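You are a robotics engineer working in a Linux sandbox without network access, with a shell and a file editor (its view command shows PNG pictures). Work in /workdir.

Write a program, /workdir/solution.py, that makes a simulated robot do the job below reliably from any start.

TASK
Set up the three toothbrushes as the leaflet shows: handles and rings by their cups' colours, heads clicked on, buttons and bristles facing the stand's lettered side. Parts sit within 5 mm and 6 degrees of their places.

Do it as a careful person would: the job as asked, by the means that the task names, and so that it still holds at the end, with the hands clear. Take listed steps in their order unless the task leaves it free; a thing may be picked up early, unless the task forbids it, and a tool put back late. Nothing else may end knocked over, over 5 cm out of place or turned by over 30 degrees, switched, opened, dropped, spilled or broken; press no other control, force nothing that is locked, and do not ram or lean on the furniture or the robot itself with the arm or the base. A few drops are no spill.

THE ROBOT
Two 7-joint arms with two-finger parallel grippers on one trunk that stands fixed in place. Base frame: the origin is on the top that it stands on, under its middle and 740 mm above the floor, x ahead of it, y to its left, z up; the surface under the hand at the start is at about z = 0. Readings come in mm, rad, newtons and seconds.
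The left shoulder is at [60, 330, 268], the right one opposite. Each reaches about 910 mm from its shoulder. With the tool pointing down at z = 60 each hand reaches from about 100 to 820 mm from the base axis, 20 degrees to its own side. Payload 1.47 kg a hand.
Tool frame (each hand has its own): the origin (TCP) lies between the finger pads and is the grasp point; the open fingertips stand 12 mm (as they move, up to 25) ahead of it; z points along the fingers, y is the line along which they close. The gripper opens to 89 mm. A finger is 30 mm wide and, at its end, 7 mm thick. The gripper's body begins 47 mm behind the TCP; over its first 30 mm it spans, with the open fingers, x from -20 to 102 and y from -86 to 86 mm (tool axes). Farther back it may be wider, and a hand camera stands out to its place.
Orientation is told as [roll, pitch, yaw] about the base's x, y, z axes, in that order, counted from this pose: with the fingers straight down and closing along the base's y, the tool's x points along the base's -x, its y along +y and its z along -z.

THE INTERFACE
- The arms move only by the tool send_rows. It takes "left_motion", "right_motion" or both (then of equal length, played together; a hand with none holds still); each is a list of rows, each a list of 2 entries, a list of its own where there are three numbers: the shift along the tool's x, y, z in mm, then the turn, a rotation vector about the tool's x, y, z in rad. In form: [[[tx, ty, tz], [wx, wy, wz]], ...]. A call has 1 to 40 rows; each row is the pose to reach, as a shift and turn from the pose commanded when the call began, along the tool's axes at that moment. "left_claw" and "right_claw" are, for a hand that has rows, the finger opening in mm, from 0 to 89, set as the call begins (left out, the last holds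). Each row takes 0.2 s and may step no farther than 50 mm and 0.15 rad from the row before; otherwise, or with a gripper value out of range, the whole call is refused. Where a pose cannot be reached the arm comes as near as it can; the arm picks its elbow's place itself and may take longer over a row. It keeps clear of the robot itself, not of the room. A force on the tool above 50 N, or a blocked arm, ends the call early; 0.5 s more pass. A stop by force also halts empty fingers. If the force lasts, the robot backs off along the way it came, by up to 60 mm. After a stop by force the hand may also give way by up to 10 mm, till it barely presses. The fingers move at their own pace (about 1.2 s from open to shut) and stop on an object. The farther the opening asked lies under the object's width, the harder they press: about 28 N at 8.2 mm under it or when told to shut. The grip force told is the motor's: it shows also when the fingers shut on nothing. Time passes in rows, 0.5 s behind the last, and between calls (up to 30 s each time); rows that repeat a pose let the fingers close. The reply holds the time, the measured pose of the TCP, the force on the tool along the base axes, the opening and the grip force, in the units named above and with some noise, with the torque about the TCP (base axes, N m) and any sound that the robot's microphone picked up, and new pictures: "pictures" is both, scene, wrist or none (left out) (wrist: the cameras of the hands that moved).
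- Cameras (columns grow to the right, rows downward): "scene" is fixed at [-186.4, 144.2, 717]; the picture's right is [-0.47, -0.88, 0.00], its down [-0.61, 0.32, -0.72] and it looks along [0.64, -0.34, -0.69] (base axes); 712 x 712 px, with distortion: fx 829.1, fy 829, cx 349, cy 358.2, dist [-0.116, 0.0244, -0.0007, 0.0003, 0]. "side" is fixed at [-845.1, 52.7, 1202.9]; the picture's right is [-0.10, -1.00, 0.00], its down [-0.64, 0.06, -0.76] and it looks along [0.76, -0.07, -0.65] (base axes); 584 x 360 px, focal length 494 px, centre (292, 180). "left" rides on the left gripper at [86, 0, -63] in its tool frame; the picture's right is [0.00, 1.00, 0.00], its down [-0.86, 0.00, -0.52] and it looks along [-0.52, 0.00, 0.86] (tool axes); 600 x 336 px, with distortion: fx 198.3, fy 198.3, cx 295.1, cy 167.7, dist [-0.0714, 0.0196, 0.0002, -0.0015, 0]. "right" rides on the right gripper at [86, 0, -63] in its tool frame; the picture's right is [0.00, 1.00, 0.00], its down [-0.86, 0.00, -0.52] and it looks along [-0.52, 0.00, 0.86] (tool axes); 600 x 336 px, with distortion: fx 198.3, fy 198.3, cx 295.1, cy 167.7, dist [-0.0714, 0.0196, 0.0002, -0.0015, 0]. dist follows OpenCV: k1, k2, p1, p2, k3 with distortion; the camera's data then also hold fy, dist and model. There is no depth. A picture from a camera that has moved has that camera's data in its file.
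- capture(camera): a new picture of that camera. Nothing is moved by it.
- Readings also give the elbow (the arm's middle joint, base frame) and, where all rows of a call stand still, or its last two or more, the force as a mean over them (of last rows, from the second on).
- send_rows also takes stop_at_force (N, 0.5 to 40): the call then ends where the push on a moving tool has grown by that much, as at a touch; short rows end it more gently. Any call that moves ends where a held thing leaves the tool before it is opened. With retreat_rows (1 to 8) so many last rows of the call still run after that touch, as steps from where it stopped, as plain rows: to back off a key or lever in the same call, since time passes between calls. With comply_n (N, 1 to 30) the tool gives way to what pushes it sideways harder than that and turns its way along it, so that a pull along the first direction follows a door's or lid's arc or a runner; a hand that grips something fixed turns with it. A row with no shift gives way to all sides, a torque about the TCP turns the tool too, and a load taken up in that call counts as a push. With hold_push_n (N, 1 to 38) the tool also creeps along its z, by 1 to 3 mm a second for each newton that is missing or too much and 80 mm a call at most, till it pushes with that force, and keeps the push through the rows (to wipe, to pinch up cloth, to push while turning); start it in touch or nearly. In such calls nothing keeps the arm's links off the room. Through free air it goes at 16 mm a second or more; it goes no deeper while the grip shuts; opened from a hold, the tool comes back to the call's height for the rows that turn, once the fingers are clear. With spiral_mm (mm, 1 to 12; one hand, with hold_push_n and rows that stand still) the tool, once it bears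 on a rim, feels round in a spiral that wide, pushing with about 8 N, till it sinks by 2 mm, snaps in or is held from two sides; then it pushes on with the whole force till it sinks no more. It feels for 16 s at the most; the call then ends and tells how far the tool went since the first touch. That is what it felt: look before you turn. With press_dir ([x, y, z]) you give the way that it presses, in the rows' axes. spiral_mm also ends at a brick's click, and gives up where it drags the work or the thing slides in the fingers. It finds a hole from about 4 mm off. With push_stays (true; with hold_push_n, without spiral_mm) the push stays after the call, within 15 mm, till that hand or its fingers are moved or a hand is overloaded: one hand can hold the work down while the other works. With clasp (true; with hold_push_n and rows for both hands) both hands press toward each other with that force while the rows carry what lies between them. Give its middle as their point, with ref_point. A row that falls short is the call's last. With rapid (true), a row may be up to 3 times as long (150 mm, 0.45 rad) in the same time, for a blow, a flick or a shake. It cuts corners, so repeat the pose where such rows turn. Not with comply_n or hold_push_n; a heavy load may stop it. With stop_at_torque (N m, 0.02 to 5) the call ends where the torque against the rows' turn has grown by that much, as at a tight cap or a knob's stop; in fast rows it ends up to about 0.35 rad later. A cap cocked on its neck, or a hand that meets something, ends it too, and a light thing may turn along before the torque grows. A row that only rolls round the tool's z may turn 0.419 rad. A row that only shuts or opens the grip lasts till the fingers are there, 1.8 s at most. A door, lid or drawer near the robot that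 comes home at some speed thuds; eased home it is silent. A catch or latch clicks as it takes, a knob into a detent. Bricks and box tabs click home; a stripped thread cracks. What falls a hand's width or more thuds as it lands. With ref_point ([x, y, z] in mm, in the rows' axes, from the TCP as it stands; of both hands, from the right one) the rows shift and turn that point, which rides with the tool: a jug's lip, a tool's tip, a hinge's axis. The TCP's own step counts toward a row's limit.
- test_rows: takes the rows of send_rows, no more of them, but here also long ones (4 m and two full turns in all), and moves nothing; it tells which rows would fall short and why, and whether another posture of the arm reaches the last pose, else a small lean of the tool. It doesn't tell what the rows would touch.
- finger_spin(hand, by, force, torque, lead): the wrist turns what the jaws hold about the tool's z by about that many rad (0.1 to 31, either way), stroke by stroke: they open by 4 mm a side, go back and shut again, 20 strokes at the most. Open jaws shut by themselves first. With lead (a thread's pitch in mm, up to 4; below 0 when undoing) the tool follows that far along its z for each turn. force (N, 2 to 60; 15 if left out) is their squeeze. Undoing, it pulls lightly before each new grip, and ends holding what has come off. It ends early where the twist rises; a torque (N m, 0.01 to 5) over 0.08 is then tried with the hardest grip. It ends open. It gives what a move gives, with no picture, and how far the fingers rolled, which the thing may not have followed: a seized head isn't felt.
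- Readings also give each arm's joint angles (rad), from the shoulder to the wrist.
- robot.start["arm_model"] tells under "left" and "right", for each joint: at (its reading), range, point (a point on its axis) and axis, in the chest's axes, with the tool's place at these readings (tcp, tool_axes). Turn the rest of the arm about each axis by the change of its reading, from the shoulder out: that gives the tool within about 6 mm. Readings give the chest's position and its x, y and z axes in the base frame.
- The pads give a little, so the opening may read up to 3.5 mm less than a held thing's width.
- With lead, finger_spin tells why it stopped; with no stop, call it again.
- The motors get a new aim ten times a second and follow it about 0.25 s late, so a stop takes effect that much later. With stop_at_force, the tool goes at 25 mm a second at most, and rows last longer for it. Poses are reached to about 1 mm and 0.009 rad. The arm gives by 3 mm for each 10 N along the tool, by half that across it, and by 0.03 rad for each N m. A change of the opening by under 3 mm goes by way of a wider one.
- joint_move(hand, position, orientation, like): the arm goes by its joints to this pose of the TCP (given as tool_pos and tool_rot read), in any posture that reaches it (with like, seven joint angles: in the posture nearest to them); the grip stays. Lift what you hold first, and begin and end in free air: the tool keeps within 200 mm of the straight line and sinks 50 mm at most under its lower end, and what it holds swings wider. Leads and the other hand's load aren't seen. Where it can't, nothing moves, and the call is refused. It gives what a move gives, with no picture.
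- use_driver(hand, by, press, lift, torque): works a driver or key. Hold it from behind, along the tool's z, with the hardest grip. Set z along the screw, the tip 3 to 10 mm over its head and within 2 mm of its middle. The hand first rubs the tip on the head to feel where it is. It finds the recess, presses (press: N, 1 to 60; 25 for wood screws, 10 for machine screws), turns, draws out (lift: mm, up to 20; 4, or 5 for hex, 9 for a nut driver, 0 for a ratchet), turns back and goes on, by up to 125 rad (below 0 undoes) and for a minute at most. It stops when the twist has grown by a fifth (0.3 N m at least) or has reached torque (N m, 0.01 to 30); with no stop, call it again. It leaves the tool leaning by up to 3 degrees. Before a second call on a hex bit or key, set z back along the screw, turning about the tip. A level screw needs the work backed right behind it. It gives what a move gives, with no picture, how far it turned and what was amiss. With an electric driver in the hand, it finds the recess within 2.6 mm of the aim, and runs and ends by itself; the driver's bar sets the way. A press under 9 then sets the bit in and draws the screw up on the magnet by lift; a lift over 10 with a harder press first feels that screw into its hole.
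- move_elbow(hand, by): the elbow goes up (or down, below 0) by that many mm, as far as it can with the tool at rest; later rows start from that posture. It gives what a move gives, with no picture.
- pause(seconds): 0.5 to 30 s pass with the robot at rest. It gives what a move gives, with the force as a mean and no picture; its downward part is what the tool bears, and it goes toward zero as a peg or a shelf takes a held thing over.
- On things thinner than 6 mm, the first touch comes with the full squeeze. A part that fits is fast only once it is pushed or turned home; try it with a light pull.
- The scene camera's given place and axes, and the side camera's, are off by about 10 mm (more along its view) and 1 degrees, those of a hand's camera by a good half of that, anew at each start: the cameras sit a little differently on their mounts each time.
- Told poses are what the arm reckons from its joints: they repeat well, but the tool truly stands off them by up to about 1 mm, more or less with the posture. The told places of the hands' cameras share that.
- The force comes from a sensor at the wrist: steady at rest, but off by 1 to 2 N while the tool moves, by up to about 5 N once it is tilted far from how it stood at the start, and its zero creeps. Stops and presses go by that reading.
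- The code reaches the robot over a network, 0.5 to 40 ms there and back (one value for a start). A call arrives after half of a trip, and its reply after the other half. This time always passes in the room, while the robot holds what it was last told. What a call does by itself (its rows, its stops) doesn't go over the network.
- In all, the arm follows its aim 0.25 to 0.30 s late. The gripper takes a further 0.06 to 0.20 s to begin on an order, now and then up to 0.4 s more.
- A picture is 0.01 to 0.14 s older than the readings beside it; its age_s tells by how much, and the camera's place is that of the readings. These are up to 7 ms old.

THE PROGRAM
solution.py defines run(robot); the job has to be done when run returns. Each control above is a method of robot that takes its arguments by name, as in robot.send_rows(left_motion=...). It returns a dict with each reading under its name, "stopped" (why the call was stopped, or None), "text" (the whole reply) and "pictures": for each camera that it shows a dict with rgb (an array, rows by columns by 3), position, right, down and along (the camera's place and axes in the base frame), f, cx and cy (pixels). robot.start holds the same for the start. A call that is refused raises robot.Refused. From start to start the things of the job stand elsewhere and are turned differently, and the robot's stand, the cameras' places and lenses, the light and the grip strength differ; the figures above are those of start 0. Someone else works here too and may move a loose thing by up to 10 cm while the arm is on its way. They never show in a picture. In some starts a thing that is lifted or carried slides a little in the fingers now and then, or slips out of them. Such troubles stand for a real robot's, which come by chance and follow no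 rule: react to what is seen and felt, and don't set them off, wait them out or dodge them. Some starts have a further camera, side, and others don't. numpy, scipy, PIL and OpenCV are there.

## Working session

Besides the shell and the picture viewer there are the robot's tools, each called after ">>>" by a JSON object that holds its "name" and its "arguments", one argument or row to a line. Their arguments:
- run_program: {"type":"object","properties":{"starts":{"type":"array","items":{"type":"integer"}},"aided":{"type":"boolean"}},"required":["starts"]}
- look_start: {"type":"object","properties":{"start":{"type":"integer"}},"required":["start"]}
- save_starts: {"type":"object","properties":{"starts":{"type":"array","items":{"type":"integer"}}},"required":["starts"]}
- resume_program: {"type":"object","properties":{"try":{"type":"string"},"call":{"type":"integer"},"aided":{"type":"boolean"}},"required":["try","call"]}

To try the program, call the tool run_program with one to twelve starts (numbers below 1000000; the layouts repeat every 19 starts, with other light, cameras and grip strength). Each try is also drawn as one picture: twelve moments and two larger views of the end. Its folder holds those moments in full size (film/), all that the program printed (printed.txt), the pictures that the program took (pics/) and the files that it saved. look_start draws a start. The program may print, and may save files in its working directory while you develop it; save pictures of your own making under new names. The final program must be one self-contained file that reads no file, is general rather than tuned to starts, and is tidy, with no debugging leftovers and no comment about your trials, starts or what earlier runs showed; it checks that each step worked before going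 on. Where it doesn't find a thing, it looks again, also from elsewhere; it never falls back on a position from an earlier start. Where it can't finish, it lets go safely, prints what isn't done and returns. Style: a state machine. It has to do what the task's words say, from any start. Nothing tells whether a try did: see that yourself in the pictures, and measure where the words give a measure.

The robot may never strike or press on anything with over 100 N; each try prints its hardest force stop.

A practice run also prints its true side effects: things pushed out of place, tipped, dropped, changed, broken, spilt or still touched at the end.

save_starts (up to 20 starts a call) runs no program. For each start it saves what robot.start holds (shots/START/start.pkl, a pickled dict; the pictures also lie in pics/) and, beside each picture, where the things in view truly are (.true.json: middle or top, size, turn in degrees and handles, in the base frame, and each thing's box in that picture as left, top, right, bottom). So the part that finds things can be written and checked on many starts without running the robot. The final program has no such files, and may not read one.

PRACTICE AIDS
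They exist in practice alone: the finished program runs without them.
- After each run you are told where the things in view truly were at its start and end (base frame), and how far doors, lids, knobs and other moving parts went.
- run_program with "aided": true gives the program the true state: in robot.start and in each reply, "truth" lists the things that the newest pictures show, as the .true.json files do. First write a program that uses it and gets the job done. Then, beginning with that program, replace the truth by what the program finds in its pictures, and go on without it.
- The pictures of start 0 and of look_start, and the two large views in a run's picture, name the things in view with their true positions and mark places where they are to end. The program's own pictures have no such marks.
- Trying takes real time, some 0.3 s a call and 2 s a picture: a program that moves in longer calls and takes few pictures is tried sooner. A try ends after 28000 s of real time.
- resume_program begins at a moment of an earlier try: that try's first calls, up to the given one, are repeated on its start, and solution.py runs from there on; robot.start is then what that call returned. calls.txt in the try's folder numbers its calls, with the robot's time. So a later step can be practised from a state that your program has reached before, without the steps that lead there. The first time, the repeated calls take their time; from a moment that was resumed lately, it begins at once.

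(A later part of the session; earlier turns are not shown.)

```bash
cd /workdir && cat dev/p5_things.py
```

```text
# ----------------------------------------------------------------------------
# The things of the job. Each has its front (button, bristles, lettering) toward its own -y.
# ----------------------------------------------------------------------------

FRONT = np.array([0.0, -1.0, 0.0])


def circle(radius, z, count):
    """Points round the z axis, beginning at the front."""
    return around(Pose(), radius, z, np.linspace(-np.pi / 2, 1.5 * np.pi, count, endpoint=False))


def facing(pose, eye):
    """The cosine of the angle about the pose's z between its front and the eye."""
    return unit(pose.local(eye)[:2]) @ FRONT[:2]


def likeness(view, paint, p, R, inside, outside):
    """For each frame: how well the paint fills the inside points and spares the outside ones."""
    inside, outside = (points @ R.transpose(0, 2, 1) + p[:, None] for points in (inside, outside))
    return view.share(paint, inside) - view.share(paint, outside)


def axes_toward(eye, p, axis):
    """Axes with this z whose front is turned to the eye."""
    x = unit(np.cross(p - eye, axis))
    return np.stack(np.broadcast_arrays(x, np.cross(axis, x), axis), -1)


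class Part:
    """A turned part; its pose lies at the middle of its foot, with z along it.

    PROFILE lists (z, radius). INSIDE and OUTSIDE are points in and beside its outline as seen from
    the front. MARK shows MARK_PAINT where the front is. RACKED is its foot's height in its rack,
    SEAT that in the finished toothbrush, and ENTRY how far it slides to get there. It is lowered to
    SINK under its seat or till it bears with the force FEEL, and is in if it gets within HOME of the seat.
    TWIST is how well its turn about its axis is known in the fingers, and LET_GO how far over the bench
    it may be when the fingertips get there.
    """

    MARK, TWIST, LET_GO = None, 0.05, 0.0

    def __init__(self, name, colour, paint):
        self.name, self.colour, self.paint = name, colour, paint
        self.height, self.girth = self.PROFILE[-1][0], self.PROFILE[0][1]
        self.pose, self.faced, self.views, self.decoys = None, False, [], []
        self.held = self.at_seat = self.clicked = self.done = False
        self.tries = self.corrections = 0

    @property
    def lying(self):
        return self.pose.tilt > rad(40)

    @property
    def measured(self):
        """Whether its pose is known well enough to choose a grasp."""
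        return len(self.views) > 1 if self.lying else self.faced or self.MARK is None

    def forget(self):
        """It isn't where it seemed to be; if no near view ever showed it there, that was something else."""
        if not self.views:
            self.decoys.append(self.middle(self.pose))
        self.pose = None

    def middle(self, pose):
        return pose((0, 0, self.height / 2))

    def reversed(self, pose):
        """The pose in which its painted body lies in the same place the other way round."""
        return pose @ Pose((0, 0, self.BODY), turn(0, np.pi, 0))

    def resting(self, pose):
        """The nearest pose in which it lies level on the bench, with its y upright."""
        axis = unit(pose.axis * FLAT)
        foot = (self.middle(pose) - axis * self.height / 2) * FLAT + self.girth * UP
        return Pose(foot, np.column_stack([np.cross(UP, axis), UP, axis]))

    def radius(self, z):
        return np.interp(z, *np.transpose(self.PROFILE))

    def hull(self):
        """Points round the part, with room for it to slide down in the fingers."""
        heights = np.linspace(-10, self.height, self.height // 14 + 3)
        return np.concatenate([circle(self.radius(z), z, 8) for z in heights])

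    def distance(self, points):
        q = self.pose.local(points)
        z = q[..., 2]
        return np.maximum(norm(q[..., :2]) - np.maximum(self.radius(z), 7), np.maximum(-z, z - self.height))

    def likeness(self, view, p, axis):
        return likeness(view, self.paint, p, axes_toward(view.camera.p, p, axis), self.INSIDE, self.OUTSIDE)

    def alike(self, pose, views):
        """The mean likeness of one pose in the views that show it."""
        scores = np.array([self.likeness(view, pose.p[None], pose.axis[None]) for view in views])
        return np.nansum(scores) / max(np.isfinite(scores).sum(), 1)

    def guesses(self, view, allowed, foot):
        """The poses that best explain the picture: upright with the foot at this height, or lying (None)."""
        if foot is None:
            spots = view.painted(self.paint, self.girth, 500, allowed)
            axis = np.tile(level(rad(np.arange(0, 360, 7.5))), (len(spots), 1))
            spots = np.repeat(spots, 48, 0)
        else:
            spots = view.painted(self.paint, foot + self.INSIDE[0, 2], 4000, allowed)
            axis = np.tile(UP, (len(spots), 1))
        R = axes_toward(view.camera.p, spots, axis)
        p = spots - R @ self.INSIDE[0]
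        poses = [Pose(p[k], R[k]) for k in best_apart(self.likeness(view, p, axis), spots, 0.4, 25, 5)]
        return [self.resting(pose) for pose in poses] if foot is None else poses

    def turned_to_mark(self, pose, view):
        """The pose spun so that its front lies on the mark in the picture; None if none shows."""
        angles = rad(np.arange(0, 360, 4))
        poses = [pose.spun(angle) for angle in angles]
        shares = np.nan_to_num(view.share(self.MARK_PAINT, np.array([spun(self.MARK) for spun in poses])))
        shares *= [facing(spun, view.camera.p) > self.MARK_SEEN for spun in poses]
        if shares.max() < 0.5:
            return None
        near = np.abs(wrap(angles - angles[np.argmax(shares)])) < rad(40)
        return pose.spun(bearing((shares ** 4 * near) @ level(angles)))

    def nip(self, lean):
        """The point in the tool frame that is to lie on the upright part's axis, at the grasp's height."""
        return np.zeros(3)

    def grasp(self, offset, lean, height):
        """The tool's pose on the part, turned by offset from facing its front (lying: from facing its top)."""
        point = self.pose((0, 0, height))
        if self.lying:
            R = aim(bearing(self.pose.axis) + offset, lean)
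            corner = (*point[:2], max(point[2] - 12, 1.5))
            return Pose(corner - R @ (15 * np.sign(lean), 0, fingertip(self.WIDTH)), R)
        R = aim(self.pose.yaw + np.pi / 2 + offset, lean)
        return Pose(point - R @ self.nip(lean), R)

    def settled(self, grip):
        """Its pose in the tool frame once the fingers have centred it and laid it along their faces."""
        height, between = grip.local((0, 0, 15))[2], np.array([1.0, 0.0, 1.0])
        R = turn(*np.cross(grip.axis, unit(grip.axis * between))) @ grip.R
        return Pose(grip((0, 0, height)) * between - height * R[:, 2], R)

    def grasps(self):
        """Offset, lean and height of each way to hold the part, with its cost."""
        if self.lying:      # fingers that lean toward its foot still point down when it has been stood up
            ways = itertools.product((0, 180), (0, -20, 20), (55, 42, 30, 15, 0, -15, -30, -50), self.LYING_HOLDS)
            return [((rad(side + skew), rad(lean if side else -lean), height),
                     abs(lean - 42) / 60 + abs(skew) / 25 + 0.3 * self.LYING_HOLDS.index(height))
                    for side, skew, lean, height in ways]
        return [((rad(offset), rad(lean), self.HOLD), cost + abs(lean) / 60 + max(lean, 0) / 90)
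                for offset, cost in self.OFFSETS for lean in (0, -12, 12, -24, 24, -36, 36)]


class Handle(Part):
    PROFILE = ((0, 13.7), (80, 13.7), (95, 13.5), (110, 13.0), (125, 11.9), (138, 11.0), (138.1, 7.3),
               (146, 7.3), (146.1, 2.2), (166, 2.2))
    INSIDE = lattice((0, -7, 7), (0,), (105, 35, 50, 65, 80, 118, 130))
    OUTSIDE = np.concatenate([lattice((-21, 21), (0,), (70, 90, 110, 130)), lattice((-6, 6), (12,), (160, 170))])
    NECK = lattice((-3, 3), (0,), (141, 144))
    MARK, MARK_PAINT, MARK_SEEN = lattice((-3.5, 0, 3.5), (-14,), (91.5, 94, 96.5)), "grey", 0.35
    RACKED, SEAT, ENTRY = 5.0, 8.0, 26.0
    SINK, FEEL, HOME = 8.0, 4.0, 12.0
    BODY, HOLD, LYING_HOLDS, OPENING, WIDTH = 138.0, 130.0, (62.0, 124.0, 35.0, 12.0), 52.0, 25.0
    OFFSETS = [(offset, (offset / 70) ** 2) for offset in (0, -20, 20, -40, 40)] + [(-90, 1.2), (90, 1.2), (180, 1.2)]

    def __init__(self, colour):
        super().__init__(f"{colour} handle", colour, colour)
        self.ringed = False

    def likeness(self, view, p, axis):
        """The pale neck tells its ends apart."""
        R = axes_toward(view.camera.p, p, axis)
        neck = view.share("grey", self.NECK @ R.transpose(0, 2, 1) + p[:, None])
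        return super().likeness(view, p, axis) * (0.8 + 0.2 * np.nan_to_num(neck))

    def crown(self, pose, eye):
        """The edges of the shoulder round the neck, or of the ring that sits there."""
        if self.ringed:
            return Ring.top(self.paint, pose.shifted(138 * pose.axis), eye)
        far = end_arc(self.paint, pose, 11.0, 138, 1, eye, 10, 1.5)
        far.valid = np.abs(np.linspace(-1.5, 1.5, 10)) > 0.9
        return [far, arc(self.paint, pose, 7.3, 138, bearing(pose.local(eye)), 1.2, 8, hole=True)]

    def front(self, pose, eye):
        """The rim of the button."""
        round_x = circle(1.0, 0, 16)[:, [0, 2, 1]]
        rim, beside = (pose(round_x * radius + (0, -13.7, 94)) for radius in (6.1, 5.6))
        return [Edge("white", rim, beside, facing(pose, eye) > 0.45)]

    def outline(self, pose, eye, faced):
        heights = np.arange(6, 136, 4.0)
        sunk = not self.held and pose.p[2] > 2.5 and pose.tilt < rad(40)
        edges = flanks(self.paint, pose, self.PROFILE, heights, eye)
        edges.append(end_arc(self.paint, pose, 13.4, 0, -1, eye, 8))
        for edge, hidden in zip(edges, (heights < 55, heights < 55, True)):
            edge.valid = edge.valid & ~np.logical_and(sunk, hidden)
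        return edges + self.crown(pose, eye) + (self.front(pose, eye) if faced else [])


class Ring(Part):
    PROFILE = ((0, 11.5), (8, 11.5))
    INSIDE, OUTSIDE = circle(9.5, 6.5, 10), circle(18, 0, 14)
    RACKED, SEAT, ENTRY = 16.0, 146.0, 28.0
    SINK, FEEL, HOME, LET_GO = 4.0, 3.0, 4.0, 22.0
    BODY, HOLD, LYING_HOLDS, OPENING, WIDTH = 8.0, 1.0, (4.0,), 42.0, 22.5
    OFFSETS = [(offset, 0.0) for offset in range(0, 360, 20)]

    def __init__(self, colour):
        super().__init__(f"{colour} ring", colour, colour)

    def likeness(self, view, p, axis):
        """From any side it is a small patch with other paint all round."""
        eye, middle = view.camera.p, (p + 4 * axis)[:, None]
        body = self.INSIDE @ axes_toward(eye, p, axis).transpose(0, 2, 1) + p[:, None]
        halo = self.OUTSIDE @ axes_toward(view.camera((100, 0, 0)), p, unit(p - eye)).transpose(0, 2, 1) + middle
        return view.share(self.paint, body) - 1.6 * view.share(self.paint, halo)

    @staticmethod
    def top(paint, pose, eye):
        near = bearing(pose.local(eye))
        return [end_arc(paint, pose, 11.2, 8, 1, eye, 12, 1.5), arc(paint, pose, 7.5, 8, near, 1.0, 6, hole=True)]

    def outline(self, pose, eye, faced):
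        return self.top(self.paint, pose, eye) + [end_arc(self.paint, pose, 11.2, 0, -1, eye, 12, 1.5)]

    def nip(self, lean):
        """Only the fingertips' lower corners reach down beside it."""
        return np.array([9 * np.sign(lean), 0, fingertip(self.WIDTH)]) - 6 * abs(np.sin(lean)) * aim(0, lean)[2]


class Head(Part):
    PROFILE = ((0, 8.1), (19, 8.1), (36, 4.0), (52, 3.4), (54, 11.5), (79, 11.5))
    INSIDE = np.concatenate([lattice((0,), (0,), (14, 4, 24, 34, 44, 54)), lattice((-3.5, 3.5), (0,), (8, 18, 62, 72))])
    OUTSIDE = np.concatenate([lattice((-14, 14), (0,), (8, 24, 38)), lattice((-4, 4), (-12,), (-10,)),
                              lattice((-4, 4), (12,), (92,))])
    MARK, MARK_PAINT, MARK_SEEN = lattice((0,), (-5, -6.5, -8, -9.5), (76.5,)), "blue", -2.0
    RACKED, SEAT, ENTRY = 12.0, 154.0, 20.0
    SINK, FEEL, HOME, TWIST = -6.0, 7.0, 12.0, 0.002
    BODY, HOLD, LYING_HOLDS, OPENING, WIDTH = 79.0, 57.0, (50.0, 66.0, 12.0), 29.0, 11.0
    OFFSETS = [(0, 0.0), (180, 1.2)]

    def __init__(self, colour):
        super().__init__(f"head for the {colour} handle", colour, "white")

    def settled(self, grip):
        """The fingers also turn its flat sides square to them."""
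        across = bearing(grip.R[1])
        return super().settled(grip if self.lying else grip.spun(wrap(2 * across) / 2))

    def front(self, pose, eye):
        """The sides of the blue middle row of tufts."""
        ahead = facing(pose, eye) > 0.9
        return [edge for side in (-1, 1) for edge in (
            line("blue", pose, (1.4 * side, -10.8, 57), (1.4 * side, -10.8, 76), (-side, 0, 0), 10, ahead),
            line("blue", pose, (1.4 * side, -9, 76), (1.4 * side, -4, 76), (-side, 0, 0), 4))]

    def outline(self, pose, eye, faced):
        edges = flanks("white", pose, self.PROFILE, np.arange(2, 42, 3.0), eye)
        edges.append(end_arc("white", pose, 8.1, 0, -1, eye, 8, 1.1))
        if not faced:
            return edges
        ahead = facing(pose, eye) > 0.9
        plate = [line("white", pose, (5.8 * side, -1, 68), (5.8 * side, -1, 77), (-side, 0, 0), 5, ahead)
                 for side in (-1, 1)]
        ends = [line("blue", pose, (-0.4, -10.8, 56.1), (0.4, -10.8, 56.1), UP, 3, ahead)]
        return edges + plate + ends + self.front(pose, eye)


class Stand:
    """The charging stand; its pose lies on the bench under the middle cup."""

    SPACING = 76.0
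    RIM, BESIDE = circle(20, 33, 12), circle(32, 32, 12)

    def __init__(self):
        self.pose = self.order = None

    def cup(self, colour, pose=None):
        return (pose or self.pose) @ Pose((self.SPACING * (self.order.index(colour) - 1), 0, 0))

    def solids(self):
        """The plate and the three cups."""
        return ([block(self.pose, (-115, -46, 0), (115, 34, 9))]
                + [drum(self.cup(colour), 24.5, 34) for colour in self.order])

    def outline(self, pose, eye, filled=()):
        edges = []
        for colour in self.order:
            cup = self.cup(colour, pose)
            seen = cup.local(eye)
            edges.append(end_arc(colour, cup, 24.7, 30.1, -1, eye, 14, 1.5))
            if colour not in filled:
                near, far = (arc(colour, cup, 14.7, 29.8, bearing(seen) + side, 1.25, 10, hole=True)
                             for side in (0, np.pi))
                near.valid = near.valid & (norm(seen[:2]) < 0.8 * (seen[2] - 34))
                edges += [near, far, end_arc(colour, cup, 24.4, 33, 1, eye)]
        return edges

    def search(self, view, allowed):
        """Score, pose and order of colours of the best row of three rims in the picture."""
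        def rims(colour, p):
            return likeness(view, colour, p, np.tile(np.eye(3), (len(p), 1, 1)), self.RIM, self.BESIDE)

        best, yaws = (0.0, None, None), rad(np.arange(0, 360, 2))
        for order in [self.order] if self.order else [COLOURS[k:] + COLOURS[:k] for k in range(3)]:
            spots = view.painted(order[1], 33, 2000, allowed) - self.RIM[0]
            middle = rims(order[1], spots)
            for k in best_apart(middle, spots, 0.2, 12, 4):
                reach = self.SPACING * level(yaws)
                scores = np.nan_to_num([rims(order[0], spots[k] - reach), rims(order[2], spots[k] + reach)])
                scores = cv2.blur((middle[k] + scores.sum(0))[:, None] / 3, (1, 3))[:, 0]
                if scores.max() > best[0]:
                    best = scores.max(), upright(spots[k], yaws[np.argmax(scores)]), order
        return best

    def face_lettering(self, views):
        """Turns the pose's front to the side that bears the lettering."""
        ink = np.zeros(2)
        for view, (k, side) in itertools.product(views, enumerate((-1, 1))):
            band = self.pose(lattice(np.arange(-70, 70), side * np.arange(22, 45), (8,))).reshape(140, -1, 3)
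            shade = sample(view.rgb.min(2), view.project(band))
            print_on_white = cv2.morphologyEx(shade, cv2.MORPH_BLACKHAT, np.ones((1, 11)))
            ink[k] += np.mean(print_on_white * (shade + print_on_white > 130))
        if ink[1] > ink[0]:
            self.pose, self.order = self.pose.spun(np.pi), self.order[::-1]


class Leaflet:
    """The leaning leaflet; its pose lies at the middle of its lower edge."""

    HALF, DEPTH, TOP = 210.0, 193.0, np.array([0.0, 153.0, 265.0])

    def __init__(self, pose):
        self.pose = pose

    def solid(self):
        box = block(self.pose, (-self.HALF, -2, 0), (self.HALF, self.DEPTH, self.TOP[2]))
        face = self.pose.R @ unit(np.cross((1, 0, 0), self.TOP))
        return Block([*box.normals, face], [*box.offsets, face @ self.pose.p + 3])

    def outline(self, pose):
        ends = [np.array([side * self.HALF, 0, 0]) for side in (-1, 1)]
        return ([line("white", pose, *ends, self.TOP / 265, 40)]
                + [line("white", pose, end, end + 0.5 * self.TOP, -end / self.HALF, 12) for end in ends])
```

```bash
cd /workdir && cat dev/p4_arm.py dev/p3_body.py
```

```text
# ----------------------------------------------------------------------------
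# Moving an arm
# ----------------------------------------------------------------------------

CEILING = 345.0       # the TCP stays under this height
ROOM = 12.0           # clearance kept on the way
CARRIED = 75.0        # a carried part stays so high over the bench
ELBOW_STRAY = 75.0    # the elbow is raised again where it has swung farther than this
ROW_TURN, LEG_ROWS, CALL_ROWS = 0.135, 8, 36


class Trouble(Exception):
    """A step didn't go as planned."""


class Bump(Trouble):
    """The arm ran into something, or didn't get where it was sent."""


def heading_of(pose):
    return bearing(pose.R[:, 1]) - np.pi / 2


def rotation_vector(R):
    return Rotation.from_matrix(R).as_rotvec()


def stretch(a, b, step, spin=None, bulge=0.0):
    """Poses from a (left out) to b, turning by spin about the vertical and bowed sideways by bulge."""
    headings = heading_of(a), heading_of(b)
    spin = wrap(headings[1] - headings[0]) if spin is None else spin
    leans = [rotation_vector(aim(h).T @ pose.R) for h, pose in zip(headings, (a, b))]
    side = bulge * unit(np.cross(UP, b.p - a.p))
    count = max(np.hypot(norm(b.p - a.p), np.pi * bulge) / step, (abs(spin) + norm(leans[1] - leans[0])) / ROW_TURN)
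    return [Pose(a.p + s * (b.p - a.p) + np.sin(np.pi * s) * side,
                 aim(headings[0] + s * spin) @ turn(*leans[0] + s * (leans[1] - leans[0])))
            for s in np.linspace(0, 1, int(count) + 2)[1:]]


def apart(a, b):
    """The distance between two poses, and the angle between them."""
    return norm(a.p - b.p), norm(rotation_vector(a.R.T @ b.R))


def stacked(poses):
    return np.array([pose.p for pose in poses]), np.array([pose.R for pose in poses])


class Arm:
    """One arm with its hand and hand camera."""

    def __init__(self, robot, name):
        self.robot, self.name = robot, name
        model = robot.start["arm_model"][name]
        self.shoulder = np.add(robot.start["chest position"], model["point"][0])
        self.roll_sign = np.sign(np.dot(model["axis"][6], model["tool_axes"][2]))
        self.mount, self.calibrated, self.balance = Pose(), False, np.ones(3)
        self.load = self.grip = None
        self.bumps = []
        self.read(robot.start)
        self.command = self.pose

    def read(self, reply):
        def value(key):
            return np.array(reply[f"{self.name}_{key}"], float)

        self.pose = Pose(value("tool_pos"), Rotation.from_euler("xyz", value("tool_rot")).as_matrix() @ TOOL_DOWN)
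        self.gap, self.elbow = float(value("finger_gap")), value("elbow")
        self.roll = value("joint angles")[6] * self.roll_sign

    @property
    def holding(self):
        return self.load is not None and self.gap > 3

    def call(self, control, **arguments):
        try:
            reply = getattr(self.robot, control)(**arguments)
        except self.robot.Refused as refusal:
            raise Trouble(f"{control} was refused: {refusal}") from refusal
        self.read(reply)
        return reply

    def rows(self, poses):
        rows, last = [], np.zeros(3)
        for pose in poses:
            short = rotation_vector(self.command.R.T @ pose.R)
            last = min((short, short - 2 * np.pi * unit(short)), key=lambda vector: norm(vector - last))
            rows.append([self.command.local(pose.p).tolist(), last.tolist()])
        return {f"{self.name}_motion": rows}

    def send(self, poses, gap=None, pressing=False, **options):
        """One call; raises Trouble where it ends early, but for a touch that was asked for."""
        if gap is not None:
            options[f"{self.name}_claw"] = float(gap)
        reply = self.call("send_rows", **self.rows(poses), **options)
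        stopped, goal = reply["stopped"], poses[-1]
        miss = np.concatenate([goal.local(self.pose.p), rotation_vector(goal.R.T @ self.pose.R)])
        short = not pressing and (norm(miss[:3]) > 6 or norm(miss[3:]) > 0.06)
        self.command = self.pose if stopped or short else goal.nudged(miss * (0.0 if pressing else 0.25))
        if stopped and "as was asked" not in stopped:
            raise (Bump if "blocked" in stopped or "limit" in stopped else Trouble)(stopped)
        if self.load and not self.holding:
            raise Trouble("it slipped out of the fingers")
        if short and not stopped:
            raise Bump(f"the {self.name} hand fell short of its aim")
        return reply

    def follow(self, poses, gap=None, in_free_air=False):
        """Moves along the poses; where it bumps, it notes the place and backs off the way it came."""
        way = [self.command] + poses
        try:
            for k in range(0, len(poses), LEG_ROWS):
                self.send(poses[k:k + LEG_ROWS], gap)
                if in_free_air and norm(self.elbow - posture(self.shoulder, self.pose.p, self.pose.R)[0]) > ELBOW_STRAY:
                    self.call("move_elbow", hand=self.name, by=200)
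        except Bump:
            here = np.argmin([np.dot(apart(pose, self.pose), (1, 300)) for pose in way])
            self.bumps.append(way[min(here + 1, len(poses))].p)
            for pose in way[max(here - 3, 0):here][::-1]:
                self.send(stretch(self.command, pose, 15.0))
            raise

    def glide(self, goal, step=25.0, gap=None):
        self.follow(stretch(self.command, goal, step) + [goal], gap)

    def touch(self, goal, force, step=5.0):
        """Goes slowly toward goal; true if the force grew by so much before it got there."""
        step = max(step, norm(goal.p - self.command.p) / CALL_ROWS)
        return bool(self.send(stretch(self.command, goal, step), stop_at_force=force)["stopped"])

    def press(self, goal, force):
        return self.send(stretch(self.command, goal, 1.5), pressing=True, stop_at_force=force)

    def set_gap(self, gap):
        self.send([self.command] * (3 + int(abs(gap - self.gap) / 14)), gap, pressing=True)

    def take(self, part):
        """Notes that the fingers have closed on the part."""
        self.load, self.grip = part, part.settled(self.pose.inverse() @ part.pose)
        part.pose, part.views, part.decoys, part.held = None, [], [], True

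    def lose(self):
        """Notes that the hand no longer holds its part."""
        part, self.load = self.load, None
        part.held = False
        return part

    def release(self, pose):
        part = self.lose()
        part.pose = pose
        self.glide(Pose((*self.command.p[:2], self.pose.p[2]), self.command.R))
        self.set_gap(part.OPENING)

    def look(self):
        return View(self.send([self.command], pictures="wrist")["pictures"][self.name], self)

    def reaches(self, poses):
        """Whether the robot says that it can follow these poses."""
        every = max(3, -(-len(poses) // 40))
        return "every row is in reach" in self.robot.test_rows(**self.rows(poses[::-every][::-1]))["text"]

    def easy_pose(self, p, roll):
        """The tool pointing down at p, with the last joint at this angle."""
        return Pose(p, aim(bearing(p - self.shoulder) + np.pi - roll))

    def strain(self, poses):
        """For each pose: 0 where the arm is at ease, 1 or more where it hardly gets there."""
        _, wrist, bend, roll = posture(self.shoulder, *stacked(poses))
        span = wrist - self.shoulder
        return np.max([(250 - norm(span)) / 65, (norm(span) - 560) / 75, (170 - norm(span[:, :2])) / 70,
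                       (0.4 - bend) / 0.4, (np.abs(roll) - 2.3) / 0.95, np.zeros_like(roll)], 0)

    def solids(self, pose):
        """The room that this arm takes up with its tool at pose."""
        elbow, wrist, _, _ = posture(self.shoulder, pose.p, pose.R)
        return [self.column(), Rod(self.shoulder, elbow, 75), Rod(elbow, wrist, 65),
                Rod(pose((0, 0, -250)), pose((0, 0, -50)), 75), Rod(pose((0, 0, -80)), pose((80, 0, -80)), 40)]

    def column(self):
        return Rod(self.shoulder * FLAT, self.shoulder, 65)

    def clearance(self, poses, solids, gap, carried=None):
        """For each solid and pose: how far the hand, the carried points and the links stay from it."""
        p, R = stacked(poses)
        own = hand_points(gap) if carried is None else np.concatenate([hand_points(gap), carried])
        points = own @ R.transpose(0, 2, 1) + p[:, None]
        elbow, wrist, _, _ = posture(self.shoulder, p, R)
        links = elbow[:, None] + np.linspace(0, 1, 6)[:, None] * (wrist - elbow)[:, None]
        return np.array([self.column().distance(points).min(1)]
                        + [np.minimum(solid.distance(points).min(1), solid.distance(links).min(1) - LINK_RADIUS)
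                           for solid in solids])

    def spins(self, goal):
        """The turns about the vertical that lead to goal without passing the last joint's stop."""
        short = wrap(heading_of(goal) - heading_of(self.command))
        rolls = posture(self.shoulder, *stacked([self.command] + stretch(self.command, goal, 60.0)))[3]
        end = self.roll + np.sum(wrap(np.diff(rolls))) + wrap(rolls[0] - self.roll)
        around_spin = short + 2 * np.pi * np.sign(end)
        return [short] if abs(end) < np.pi else [short, around_spin] if abs(end) < np.pi + 0.06 else [around_spin]

    def ways(self, goal, carried):
        """Ways up and across to above goal, the lowest and straightest first."""
        start, step = self.command, 30.0 if self.load else 45.0
        lowest, far = max(start.p[2], goal.p[2]), norm((goal.p - start.p) * FLAT) > 40
        if self.load and far:
            lowest = max(lowest, *(pose.p[2] - pose(carried)[:, 2].min() + CARRIED for pose in (start, goal)))
        heights = np.append(np.arange(lowest, CEILING - 15, 35), max(CEILING, lowest))
        shapes = sorted(itertools.product(heights, (0, 70, -70, 150, -150) if far else (0,)),
                        key=lambda shape: shape[0] + 0.6 * abs(shape[1]))
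        for stepwise, spin, (height, bulge) in itertools.product((False, True), self.spins(goal), shapes):
            a, b = (Pose((*pose.p[:2], height), pose.R) for pose in (start, goal))
            if stepwise:    # the hand turns on the spot, halfway along
                middle = (a.p + b.p) / 2 + bulge * unit(np.cross(UP, b.p - a.p))
                before, after = Pose(middle, a.R), Pose(middle, b.R)
                across = stretch(a, before, step) + stretch(before, after, step, spin) + stretch(after, b, step)
            else:
                across = stretch(a, b, step, spin, bulge)
            yield stretch(start, a, step) + across

    def clear_ways(self, goal, solids, gap):
        """The ways that keep clear of the solids: first those with room to spare, then the tight ones."""
        start, tight = self.command, []
        carried = self.grip(self.load.hull()) if self.load else None
        first, last = self.clearance([start, goal], solids, gap, carried).T[..., None]
        strain = max(1.0, self.strain([start, goal]).max() + 0.05)
        for way in self.ways(goal, carried) if last.min() > 1 else ():
            poses = way + stretch(way[-1], goal, 30.0)
            if self.strain(poses).max() > strain:
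                continue
            p, room = stacked(poses)[0], self.clearance(poses, solids, gap, carried) + 2
            wanted = np.minimum(first + norm(p - start.p) / 10, last + norm(p - goal.p) / 10)
            if np.all(room > np.minimum(wanted, ROOM)) and all(norm(p - bump).min() > 30 for bump in self.bumps):
                yield way
            elif np.all(room > np.minimum(np.minimum(first, last), ROOM / 2)):
                tight.append(way)
        yield from tight

    def route(self, goal, solids, gap, then=()):
        """A clear way to above goal, from where goal and the poses in then are in reach."""
        ways = itertools.islice(self.clear_ways(goal, solids, max(gap, self.gap)), 3)
        return next((way for way in ways if self.reaches(way + stretch(way[-1], goal, 30.0) + list(then))), None)


# ----------------------------------------------------------------------------
# The robot's own shape, and things to keep clear of
# ----------------------------------------------------------------------------

UPPER_ARM, FOREARM, FOREARM_BEND = 297.7, 351.2, rad(12.75)
WRIST_OFFSET, WRIST_TO_TCP, LINK_RADIUS = 76.0, 247.0, 75.0
# Gripper body, camera with its bracket, and wrist, as corners of boxes in the tool frame.
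HAND_BOXES = [((-22, -50, -77), (22, 50, -47)), ((-40, -60, -150), (40, 60, -70)),
              ((40, -10, -135), (80, 10, -80)), ((70, -22, -100), (104, 22, -50)),
              ((-46, -46, -285), (46, 46, -150))]


def fingertip(gap):
    """How far the fingertips stand ahead of the TCP; they swing on links of 55 mm."""
    return np.sqrt(55 ** 2 - (gap / 2 - 9) ** 2) - 29.9


def finger_boxes(gap):
    """Pads, finger backs, knuckles and links of both fingers, in the tool frame."""
    tip, half = fingertip(gap), gap / 2
    boxes = [((-15, half, tip - 40), (15, half + 7, tip)),
             ((-15, half + 4, tip - 50), (15, half + 16, tip - 16)),
             ((-18, half + 4, tip - 66), (18, half + 32, tip - 44)),
             ((-12, half + 4, -85), (12, half + 41, tip - 66))]
    return boxes + [((low[0], -high[1], low[2]), (high[0], -low[1], high[2])) for low, high in boxes]


def box_points(low, high, spacing):
    return lattice(*[np.linspace(a, b, int((b - a) / spacing) + 2) for a, b in zip(low, high)])


def hand_points(gap):
    return np.concatenate([box_points(*box, 16) for box in finger_boxes(gap)]
                          + [box_points(*box, 28) for box in HAND_BOXES])


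def posture(shoulder, p, R):
    """The elbow, wrist, wrist bend and last joint's angle of the arm for tool poses, with the elbow up."""
    axis = R[..., 2]
    hub = p - WRIST_TO_TCP * axis
    side = outward = level(bearing(hub - shoulder))
    for _ in range(5):
        wrist = hub - WRIST_OFFSET * side
        span = norm(wrist - shoulder)[..., None]
        along = (wrist - shoulder) / span
        across = unit(np.cross(UP, along))
        run = (UPPER_ARM ** 2 - FOREARM ** 2 + span ** 2) / (2 * span)
        elbow = shoulder + run * along + np.sqrt(np.maximum(UPPER_ARM ** 2 - run ** 2, 0)) * np.cross(along, across)
        forearm = unit(wrist - elbow)
        forearm = forearm * np.cos(FOREARM_BEND) + np.cross(across, forearm) * np.sin(FOREARM_BEND)
        side = forearm - axis * np.sum(forearm * axis, -1, keepdims=True)
        bend = norm(side) * np.sign(np.sum(side * outward, -1))
        side = unit(side) * np.sign(bend)[..., None]
    roll = -np.arctan2(np.sum(side * R[..., 1], -1), np.sum(side * R[..., 0], -1))
    return elbow, wrist, bend, roll


class Block:
    """A convex solid, given by the outward normals of its faces and their distances from the origin."""

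    def __init__(self, normals, offsets):
        self.normals, self.offsets = np.array(normals, float), np.array(offsets, float)

    def distance(self, points):
        return np.maximum.reduce([points @ normal - offset for normal, offset in zip(self.normals, self.offsets)])


def block(pose, low, high):
    normals = np.concatenate([pose.R.T, -pose.R.T])
    return Block(normals, np.concatenate([high, np.negative(low)]) + normals @ pose.p)


def drum(pose, radius, height):
    normals = np.concatenate([level(rad(np.arange(0, 360, 30))), [UP, -UP]])
    return Block(normals, np.append(np.full(12, radius), (height, 0)) + normals @ pose.p)


class Rod:
    def __init__(self, a, b, radius):
        self.a, self.along, self.radius = np.array(a, float), np.subtract(b, a), radius

    def distance(self, points):
        share = np.clip((points - self.a) @ self.along / max(self.along @ self.along, 1e-9), 0, 1)
        return norm(points - self.a - share[..., None] * self.along) - self.radius
```

```bash
cd /workdir && cat dev/p1_geometry.py dev/p2_view.py; ls dev; cat dev/mk.sh dev/sum.sh dev/pics.py
```

```text
import itertools
from enum import Enum, auto

import cv2
import numpy as np
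from scipy.spatial.transform import Rotation

UP, FLAT = np.array([0.0, 0.0, 1.0]), np.array([1.0, 1.0, 0.0])
TOOL_DOWN = np.diag([-1.0, 1.0, -1.0])
COLOURS = ("yellow", "pink", "teal")


# ----------------------------------------------------------------------------
# Geometry (mm and rad, base frame unless said otherwise)
# ----------------------------------------------------------------------------

def rad(degrees):
    return np.radians(degrees)


def wrap(angle):
    return (angle + np.pi) % (2 * np.pi) - np.pi


def norm(v):
    return np.sqrt(np.einsum("...i,...i", v, v))


def unit(v):
    return v / np.maximum(norm(v), 1e-9)[..., None]


def bearing(v):
    return np.arctan2(v[..., 1], v[..., 0])


def level(angle):
    """The level unit vector with this bearing."""
    return np.stack([np.cos(angle), np.sin(angle), np.zeros_like(angle, float)], -1)


def turn(x, y, z):
    """The matrix of a rotation vector."""
    return cv2.Rodrigues(np.array([x, y, z], float))[0]


def aim(heading, lean=0.0):
    """Tool axes with the camera looking along heading and the fingers tipped that way by lean."""
    return turn(0, 0, heading) @ turn(0, -lean, 0) @ TOOL_DOWN


def lattice(*axes):
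    """Every combination of the given coordinates, one to a row."""
    return np.stack(np.meshgrid(*axes, indexing="ij"), -1).reshape(-1, len(axes)).astype(float)


class Pose:
    """A place p and axes R (columns); calling it maps its own points to the outer frame."""

    def __init__(self, p=(0, 0, 0), R=None):
        self.p = np.array(p, float)
        self.R = np.eye(3) if R is None else R

    def __call__(self, points):
        return np.asarray(points, float) @ self.R.T + self.p

    def __matmul__(self, other):
        return Pose(self(other.p), self.R @ other.R)

    def inverse(self):
        return Pose(-self.R.T @ self.p, self.R.T)

    def local(self, points):
        return (np.asarray(points, float) - self.p) @ self.R

    def shifted(self, by):
        return Pose(self.p + by, self.R)

    def nudged(self, step, pivot=0.0):
        """Shifted and turned along its own axes, about a point on its z."""
        R = turn(*step[3:6])
        return self @ Pose(step[:3] + pivot * (UP - R[:, 2]), R)

    def spun(self, angle):
        return Pose(self.p, self.R @ turn(0, 0, angle))

    @property
    def axis(self):
        return self.R[:, 2]

    @property
    def tilt(self):
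        return np.arccos(np.clip(self.R[2, 2], -1, 1))

    @property
    def yaw(self):
        return bearing(self.R[:, 0])


def upright(p, yaw=0.0):
    return Pose(p, turn(0, 0, yaw))


# ----------------------------------------------------------------------------
# Pictures and model fitting
# ----------------------------------------------------------------------------

NEAR_EDGES = (6, 4, 2.5, 2)     # how far (pixels) an edge is sought in each round of a fit
BENCH_RGB = np.array([84.0, 100.0, 118.0])
# Mixes of red, green and blue in which each paint stands out from its surroundings.
CHANNELS = {"pink": (1, -2, 1), "yellow": (0, 1, -1), "teal": (-1, 1, 0), "blue": (-1, 0, 1)}
# Ranges of hue (degrees), saturation and value of each paint.
PAINTS = {"pink": ((305, 0.19, 45), (360, 1, 999)), "yellow": ((39, 0.36, 45), (75, 1, 999)),
          "teal": ((160, 0.25, 28), (195, 1, 999)), "blue": ((196, 0.47, 45), (235, 1, 999)),
          "wood": ((12, 0.38, 45), (38, 1, 999)), "bench": ((192, 0.17, 45), (235, 0.5, 190)),
          "white": ((0, 0, 105), (360, 0.17, 999)), "grey": ((0, 0, 60), (360, 0.24, 999))}


class View:
    """A picture of a hand camera, with the tool's pose and opening at that moment."""

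    def __init__(self, picture, arm):
        self.arm, self.tool, self.gap = arm, arm.pose, arm.gap
        axes = np.column_stack([picture[k] for k in ("right", "down", "along")])
        self.told = Pose(picture["position"], Rotation.from_matrix(axes).as_matrix())
        self.focal = np.array([picture["f"], picture.get("fy", picture["f"])], float)
        self.centre = np.array([picture["cx"], picture["cy"]], float)
        self.dist = np.array(picture.get("dist", np.zeros(5)), float)
        rgb = cv2.GaussianBlur(picture["rgb"].astype(np.float32), (0, 0), 0.6)
        red, green, blue = rgb.transpose(2, 0, 1)
        bench = (blue > 1.15 * red) & (blue > green + 2) & (green > red) & (green > 45)
        if bench.mean() > 0.05:
            arm.balance = BENCH_RGB / np.median(rgb[bench], axis=0)
        self.rgb = rgb * arm.balance.astype(np.float32)
        self.hsv = cv2.cvtColor(self.rgb, cv2.COLOR_RGB2HSV)

    @property
    def camera(self):
        return self.told @ self.arm.mount

    def project(self, points):
        """Pixels of the points; those behind or far beside the camera fall outside the picture."""
        q = self.camera.local(points)
        x, y = np.moveaxis(np.clip(q[..., :2] / np.maximum(q[..., 2:], 1e-3), -3, 3), -1, 0)
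        k1, k2, p1, p2, k3 = self.dist
        r2 = x * x + y * y
        gain = 1 + r2 * (k1 + r2 * (k2 + r2 * k3))
        uv = np.stack([x * gain + 2 * p1 * x * y + p2 * (r2 + 2 * x * x),
                       y * gain + 2 * p2 * x * y + p1 * (r2 + 2 * y * y)], -1)
        return np.where(q[..., 2:] > 1, uv * self.focal + self.centre, -1e3)

    def rays(self, pixels):
        matrix = np.array([[self.focal[0], 0, self.centre[0]], [0, self.focal[1], self.centre[1]], [0, 0, 1]])
        xy = cv2.undistortPoints(pixels[:, None].astype(float), matrix, self.dist)[:, 0] if len(pixels) else pixels
        return unit(np.column_stack([xy, np.ones(len(xy))]) @ self.camera.R.T)

    def channel(self, name):
        if name == "white":
            return 2 * self.rgb.min(2) - self.rgb.max(2)
        return 400 * (self.rgb @ np.array(CHANNELS[name], np.float32)) / (self.rgb.sum(2) + 60)

    def paint(self, name):
        """1 where the picture has this paint, else 0."""
        return cv2.inRange(self.hsv, *PAINTS[name]).astype(np.float32) / 255

    def open_area(self):
        """1 where the hand's own fingers don't hide the scene."""
        area = np.ones(self.rgb.shape[:2], np.float32)
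        for low, high in finger_boxes(self.gap):
            corners = self.project(self.tool(lattice(*zip(low, high))))
            cv2.fillConvexPoly(area, cv2.convexHull(np.round(corners).astype(np.int32)), 0)
        return area if self.arm.calibrated else cv2.erode(area, np.ones((31, 31)))

    def share(self, paint, points):
        """The share of each row of points that shows this paint; nan where many are hidden."""
        pixels = self.project(points)
        shown = sample(self.open_area(), pixels)
        share = np.sum(sample(self.paint(paint), pixels) * shown, -1) / np.maximum(shown.sum(-1), 1e-3)
        return np.where(shown.mean(-1) > 0.7, share, np.nan)

    def painted(self, paint, z, most, allowed):
        """Up to so many allowed places on the level z that show this paint."""
        rays, eye = self.rays(np.argwhere(self.paint(paint) * self.open_area())[:, ::-1]), self.camera.p
        rays = rays[rays[:, 2] < -0.3]
        places = eye + rays * (z - eye[2]) / rays[:, 2:]
        places = places[::len(places) // 20000 + 1]
        places = places[allowed(places)]
        return places[::len(places) // most + 1]


def sample(image, pixels):
    """The image's values at the pixels; 0 outside."""
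    flat = pixels.reshape(-1, 2).astype(np.float32)
    rows = np.pad(flat, ((0, 256 - len(flat) % 256), (0, 0))).reshape(-1, 256, 2)
    return cv2.remap(image, rows, None, cv2.INTER_LINEAR).ravel()[:len(flat)].reshape(pixels.shape[:-1])


class Edge:
    """A model's edge: points along it, and beside each a point on the side where the channel is high."""

    def __init__(self, channel, points, beside, valid=True):
        self.channel, self.points, self.beside = channel, points, beside
        self.valid = np.broadcast_to(valid, len(points))


def around(pose, radius, z, angles):
    return pose(level(angles) * np.asarray(radius, float)[..., None] + np.asarray(z, float)[..., None] * UP)


def arc(channel, pose, radius, z, middle, half, count, hole=False, rise=0.0):
    """Part of a circle about the pose's z, painted inside (outside for a hole) and toward rise."""
    angles = middle + np.linspace(-half, half, count)
    return Edge(channel, around(pose, radius, z, angles),
                around(pose, radius + (0.5 if hole else -0.5), z + rise, angles))


def line(channel, pose, a, b, toward, count, valid=True):
    """A straight edge from a to b in the pose's frame, painted toward that side."""
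    points = np.linspace(a, b, count)
    return Edge(channel, pose(points), pose(points + 0.5 * np.array(toward)), valid)


def flanks(channel, pose, profile, heights, eye):
    """The two sides of a turned body's outline; profile lists (z, radius)."""
    z, r = np.transpose(profile)
    radius = np.interp(heights, z, r)
    slope = np.interp(heights + 0.5, z, r) - np.interp(heights - 0.5, z, r)
    eye = pose.local(eye)
    cosine = (radius + slope * (eye[2] - heights)) / max(norm(eye[:2]), 1.0)
    offset = np.arccos(np.clip(cosine, -0.99, 0.99))
    return [Edge(channel, around(pose, radius, heights, a), around(pose, radius - 0.5, heights, a),
                 np.abs(cosine) < 0.8) for a in (bearing(eye) + offset, bearing(eye) - offset)]


def end_arc(channel, pose, radius, z, outward, eye, count=12, half=1.25):
    """The arc that closes a turned body's outline at its upper (outward 1) or lower (-1) end."""
    eye = pose.local(eye)
    face_seen = (eye[2] - z) * outward > 0
    return arc(channel, pose, radius, z, bearing(eye) + np.pi * face_seen, half, count, rise=-0.5 * outward)


def find_edges(view, edges, reach):
    """For each edge point: the picture's edge near it, its normal, and a weight (0 for none, nan if hidden)."""
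    steps = np.arange(-reach - 1, reach + 1.01, 0.5)
    middles = steps[2:-2]
    area, channels, found = view.open_area(), {}, []
    for edge in edges:
        if edge.channel not in channels:
            channels[edge.channel] = view.channel(edge.channel)
        pixels = view.project(edge.points)
        normal = unit(np.gradient(pixels, axis=0))[:, ::-1] * (1, -1)
        normal *= np.sign(np.sum(normal * (pixels - view.project(edge.beside)), 1))[:, None]
        values = sample(channels[edge.channel], pixels[:, None] + normal[:, None] * steps[:, None])
        fall = (values[:, :-4] + values[:, 1:-3] - values[:, 3:-1] - values[:, 4:]) / 3
        best = np.argmax(fall * (1 - 0.4 * (middles / reach) ** 2), 1)
        inner = np.clip(best, 1, len(middles) - 2)
        before, peak, after = (fall[np.arange(len(best)), inner + k] for k in (-1, 0, 1))
        shift = middles[inner] + 0.25 * np.clip((after - before) / np.maximum(2 * peak - before - after, 1e-3), -2, 2)
        weight = np.where((best == inner) & (peak > 4), np.minimum(peak / 15, 1), 0)
        shown = edge.valid & (sample(area, pixels + normal) > 0.9) & (sample(area, pixels) > 0.9)
        found.append((pixels + normal * shift[:, None], normal, np.where(shown, weight, np.nan)))
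    return [np.concatenate(column) for column in zip(*found)]


def agreement(view, edges):
    """The share of the unhidden edge points that lie on an edge of the picture."""
    target, _, weight = find_edges(view, edges, 2.5)
    near = norm(target - view.project(np.concatenate([edge.points for edge in edges]))) < 1.6
    shown = np.isfinite(weight)
    return np.sum(near & (np.nan_to_num(weight) > 0)) / max(shown.sum(), 0.25 * len(shown))


def fit(outline, views, spread, reaches=NEAR_EDGES):
    """The parameters x, near 0 within spread, that lay outline(x, view) on the views' edges."""
    spread = np.array(spread, float)
    x = np.zeros(len(spread))
    for reach in reaches:
        found = [find_edges(view, outline(x, view), reach) for view in views]
        target, normal, weight = (np.concatenate(column) for column in zip(*found))

        def misses(at):
            pixels = [view.project(np.concatenate([e.points for e in outline(at, view)])) for view in views]
            return np.sum((np.concatenate(pixels) - target) * normal, 1)

        miss = misses(x)
        slopes = np.column_stack([(misses(x + step) - miss) * 100 for step in np.diag(spread / 100)])
        for scale in (reach / 2, reach / 4, reach / 5):
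            trust = np.nan_to_num(weight) / (1 + (miss / scale) ** 2)
            step = np.linalg.solve(slopes.T * trust @ slopes + np.eye(len(x)), -slopes.T * trust @ miss - x / spread)
            x, miss = x + step * spread, miss + slopes @ step
    return x


def best_apart(scores, places, least, apart, most):
    """Indices of the best scores over least whose places lie apart from each other."""
    scores, chosen = np.nan_to_num(scores, nan=-1.0), []
    while len(chosen) < most and len(scores) and scores.max() > least:
        chosen.append(np.argmax(scores))
        scores = np.where(norm(places - places[chosen[-1]]) < apart, -1.0, scores)
    return chosen
build.py
ed.py
geo.py
lay.py
lib0.py
m1.py
m2.py
m3.py
m4.py
m5.py
m6.py
m7.py
mk.sh
mont.py
off.py
p1_geometry.py
p2_view.py
p3_body.py
p4_arm.py
p5_things.py
p6_bench.py
p7_job.py
pics.py
shim.py
sum.sh
t1.py
t10.py
t11.py
t12.py
t13.py
t14.py
t15.py
t2.py
t3.py
t4.py
t5.py
t6.py
t7.py
t8.py
t9.py
x1.py
x2.py
x3.py
x4.py
yawerr.py
yaws.py
#!/bin/bash
# build with shim and extra python lines
cd /workdir; python3 dev/build.py dev/shim.py; for l in "$@"; do echo "$l" >> solution.py; done; python3 -m py_compile solution.py
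#!/bin/bash
# troubles, grasps and low agreements of runs
for d in "$@"; do echo "== $d"; grep -v '^\.\.\.\.' $d/printed.txt | grep -E '^[a-z]+( \(.*\))?:|^Not done|^The three|^pictures|a=0\.[0-5]|push False|mount|! .*(stopped|reach|thud)|Error|Traceback' | cut -c1-170 | uniq; done
exec(open('/workdir/dev/off.py').read().replace("os.path.dirname(__file__)","'/workdir/dev'"))
ims=[]
for a in sys.argv[1:]:
    d,ks=a.split(':'); J,V=load_run(d)
    for k in ks.split(','):
        v=setview(V[int(k)]); restore(J,v); e=[]
        if v.log['part']:
            p=part_named(J,v.log['part']); pose=v.tool@Pose(*v.log['grip']) if v.log['grip'] else p.pose
            if pose: e=p.outline(pose,v.camera.p,False)
        im=draw(v,e,scale=1,box=(0,0,600,336)); cv2.putText(im,f"{d[5:]} #{k} {v.log['state']} {v.arm.name}",(2,14),0,.5,(255,255,0),1); ims.append(im)
sheet(ims,W=1820)
```

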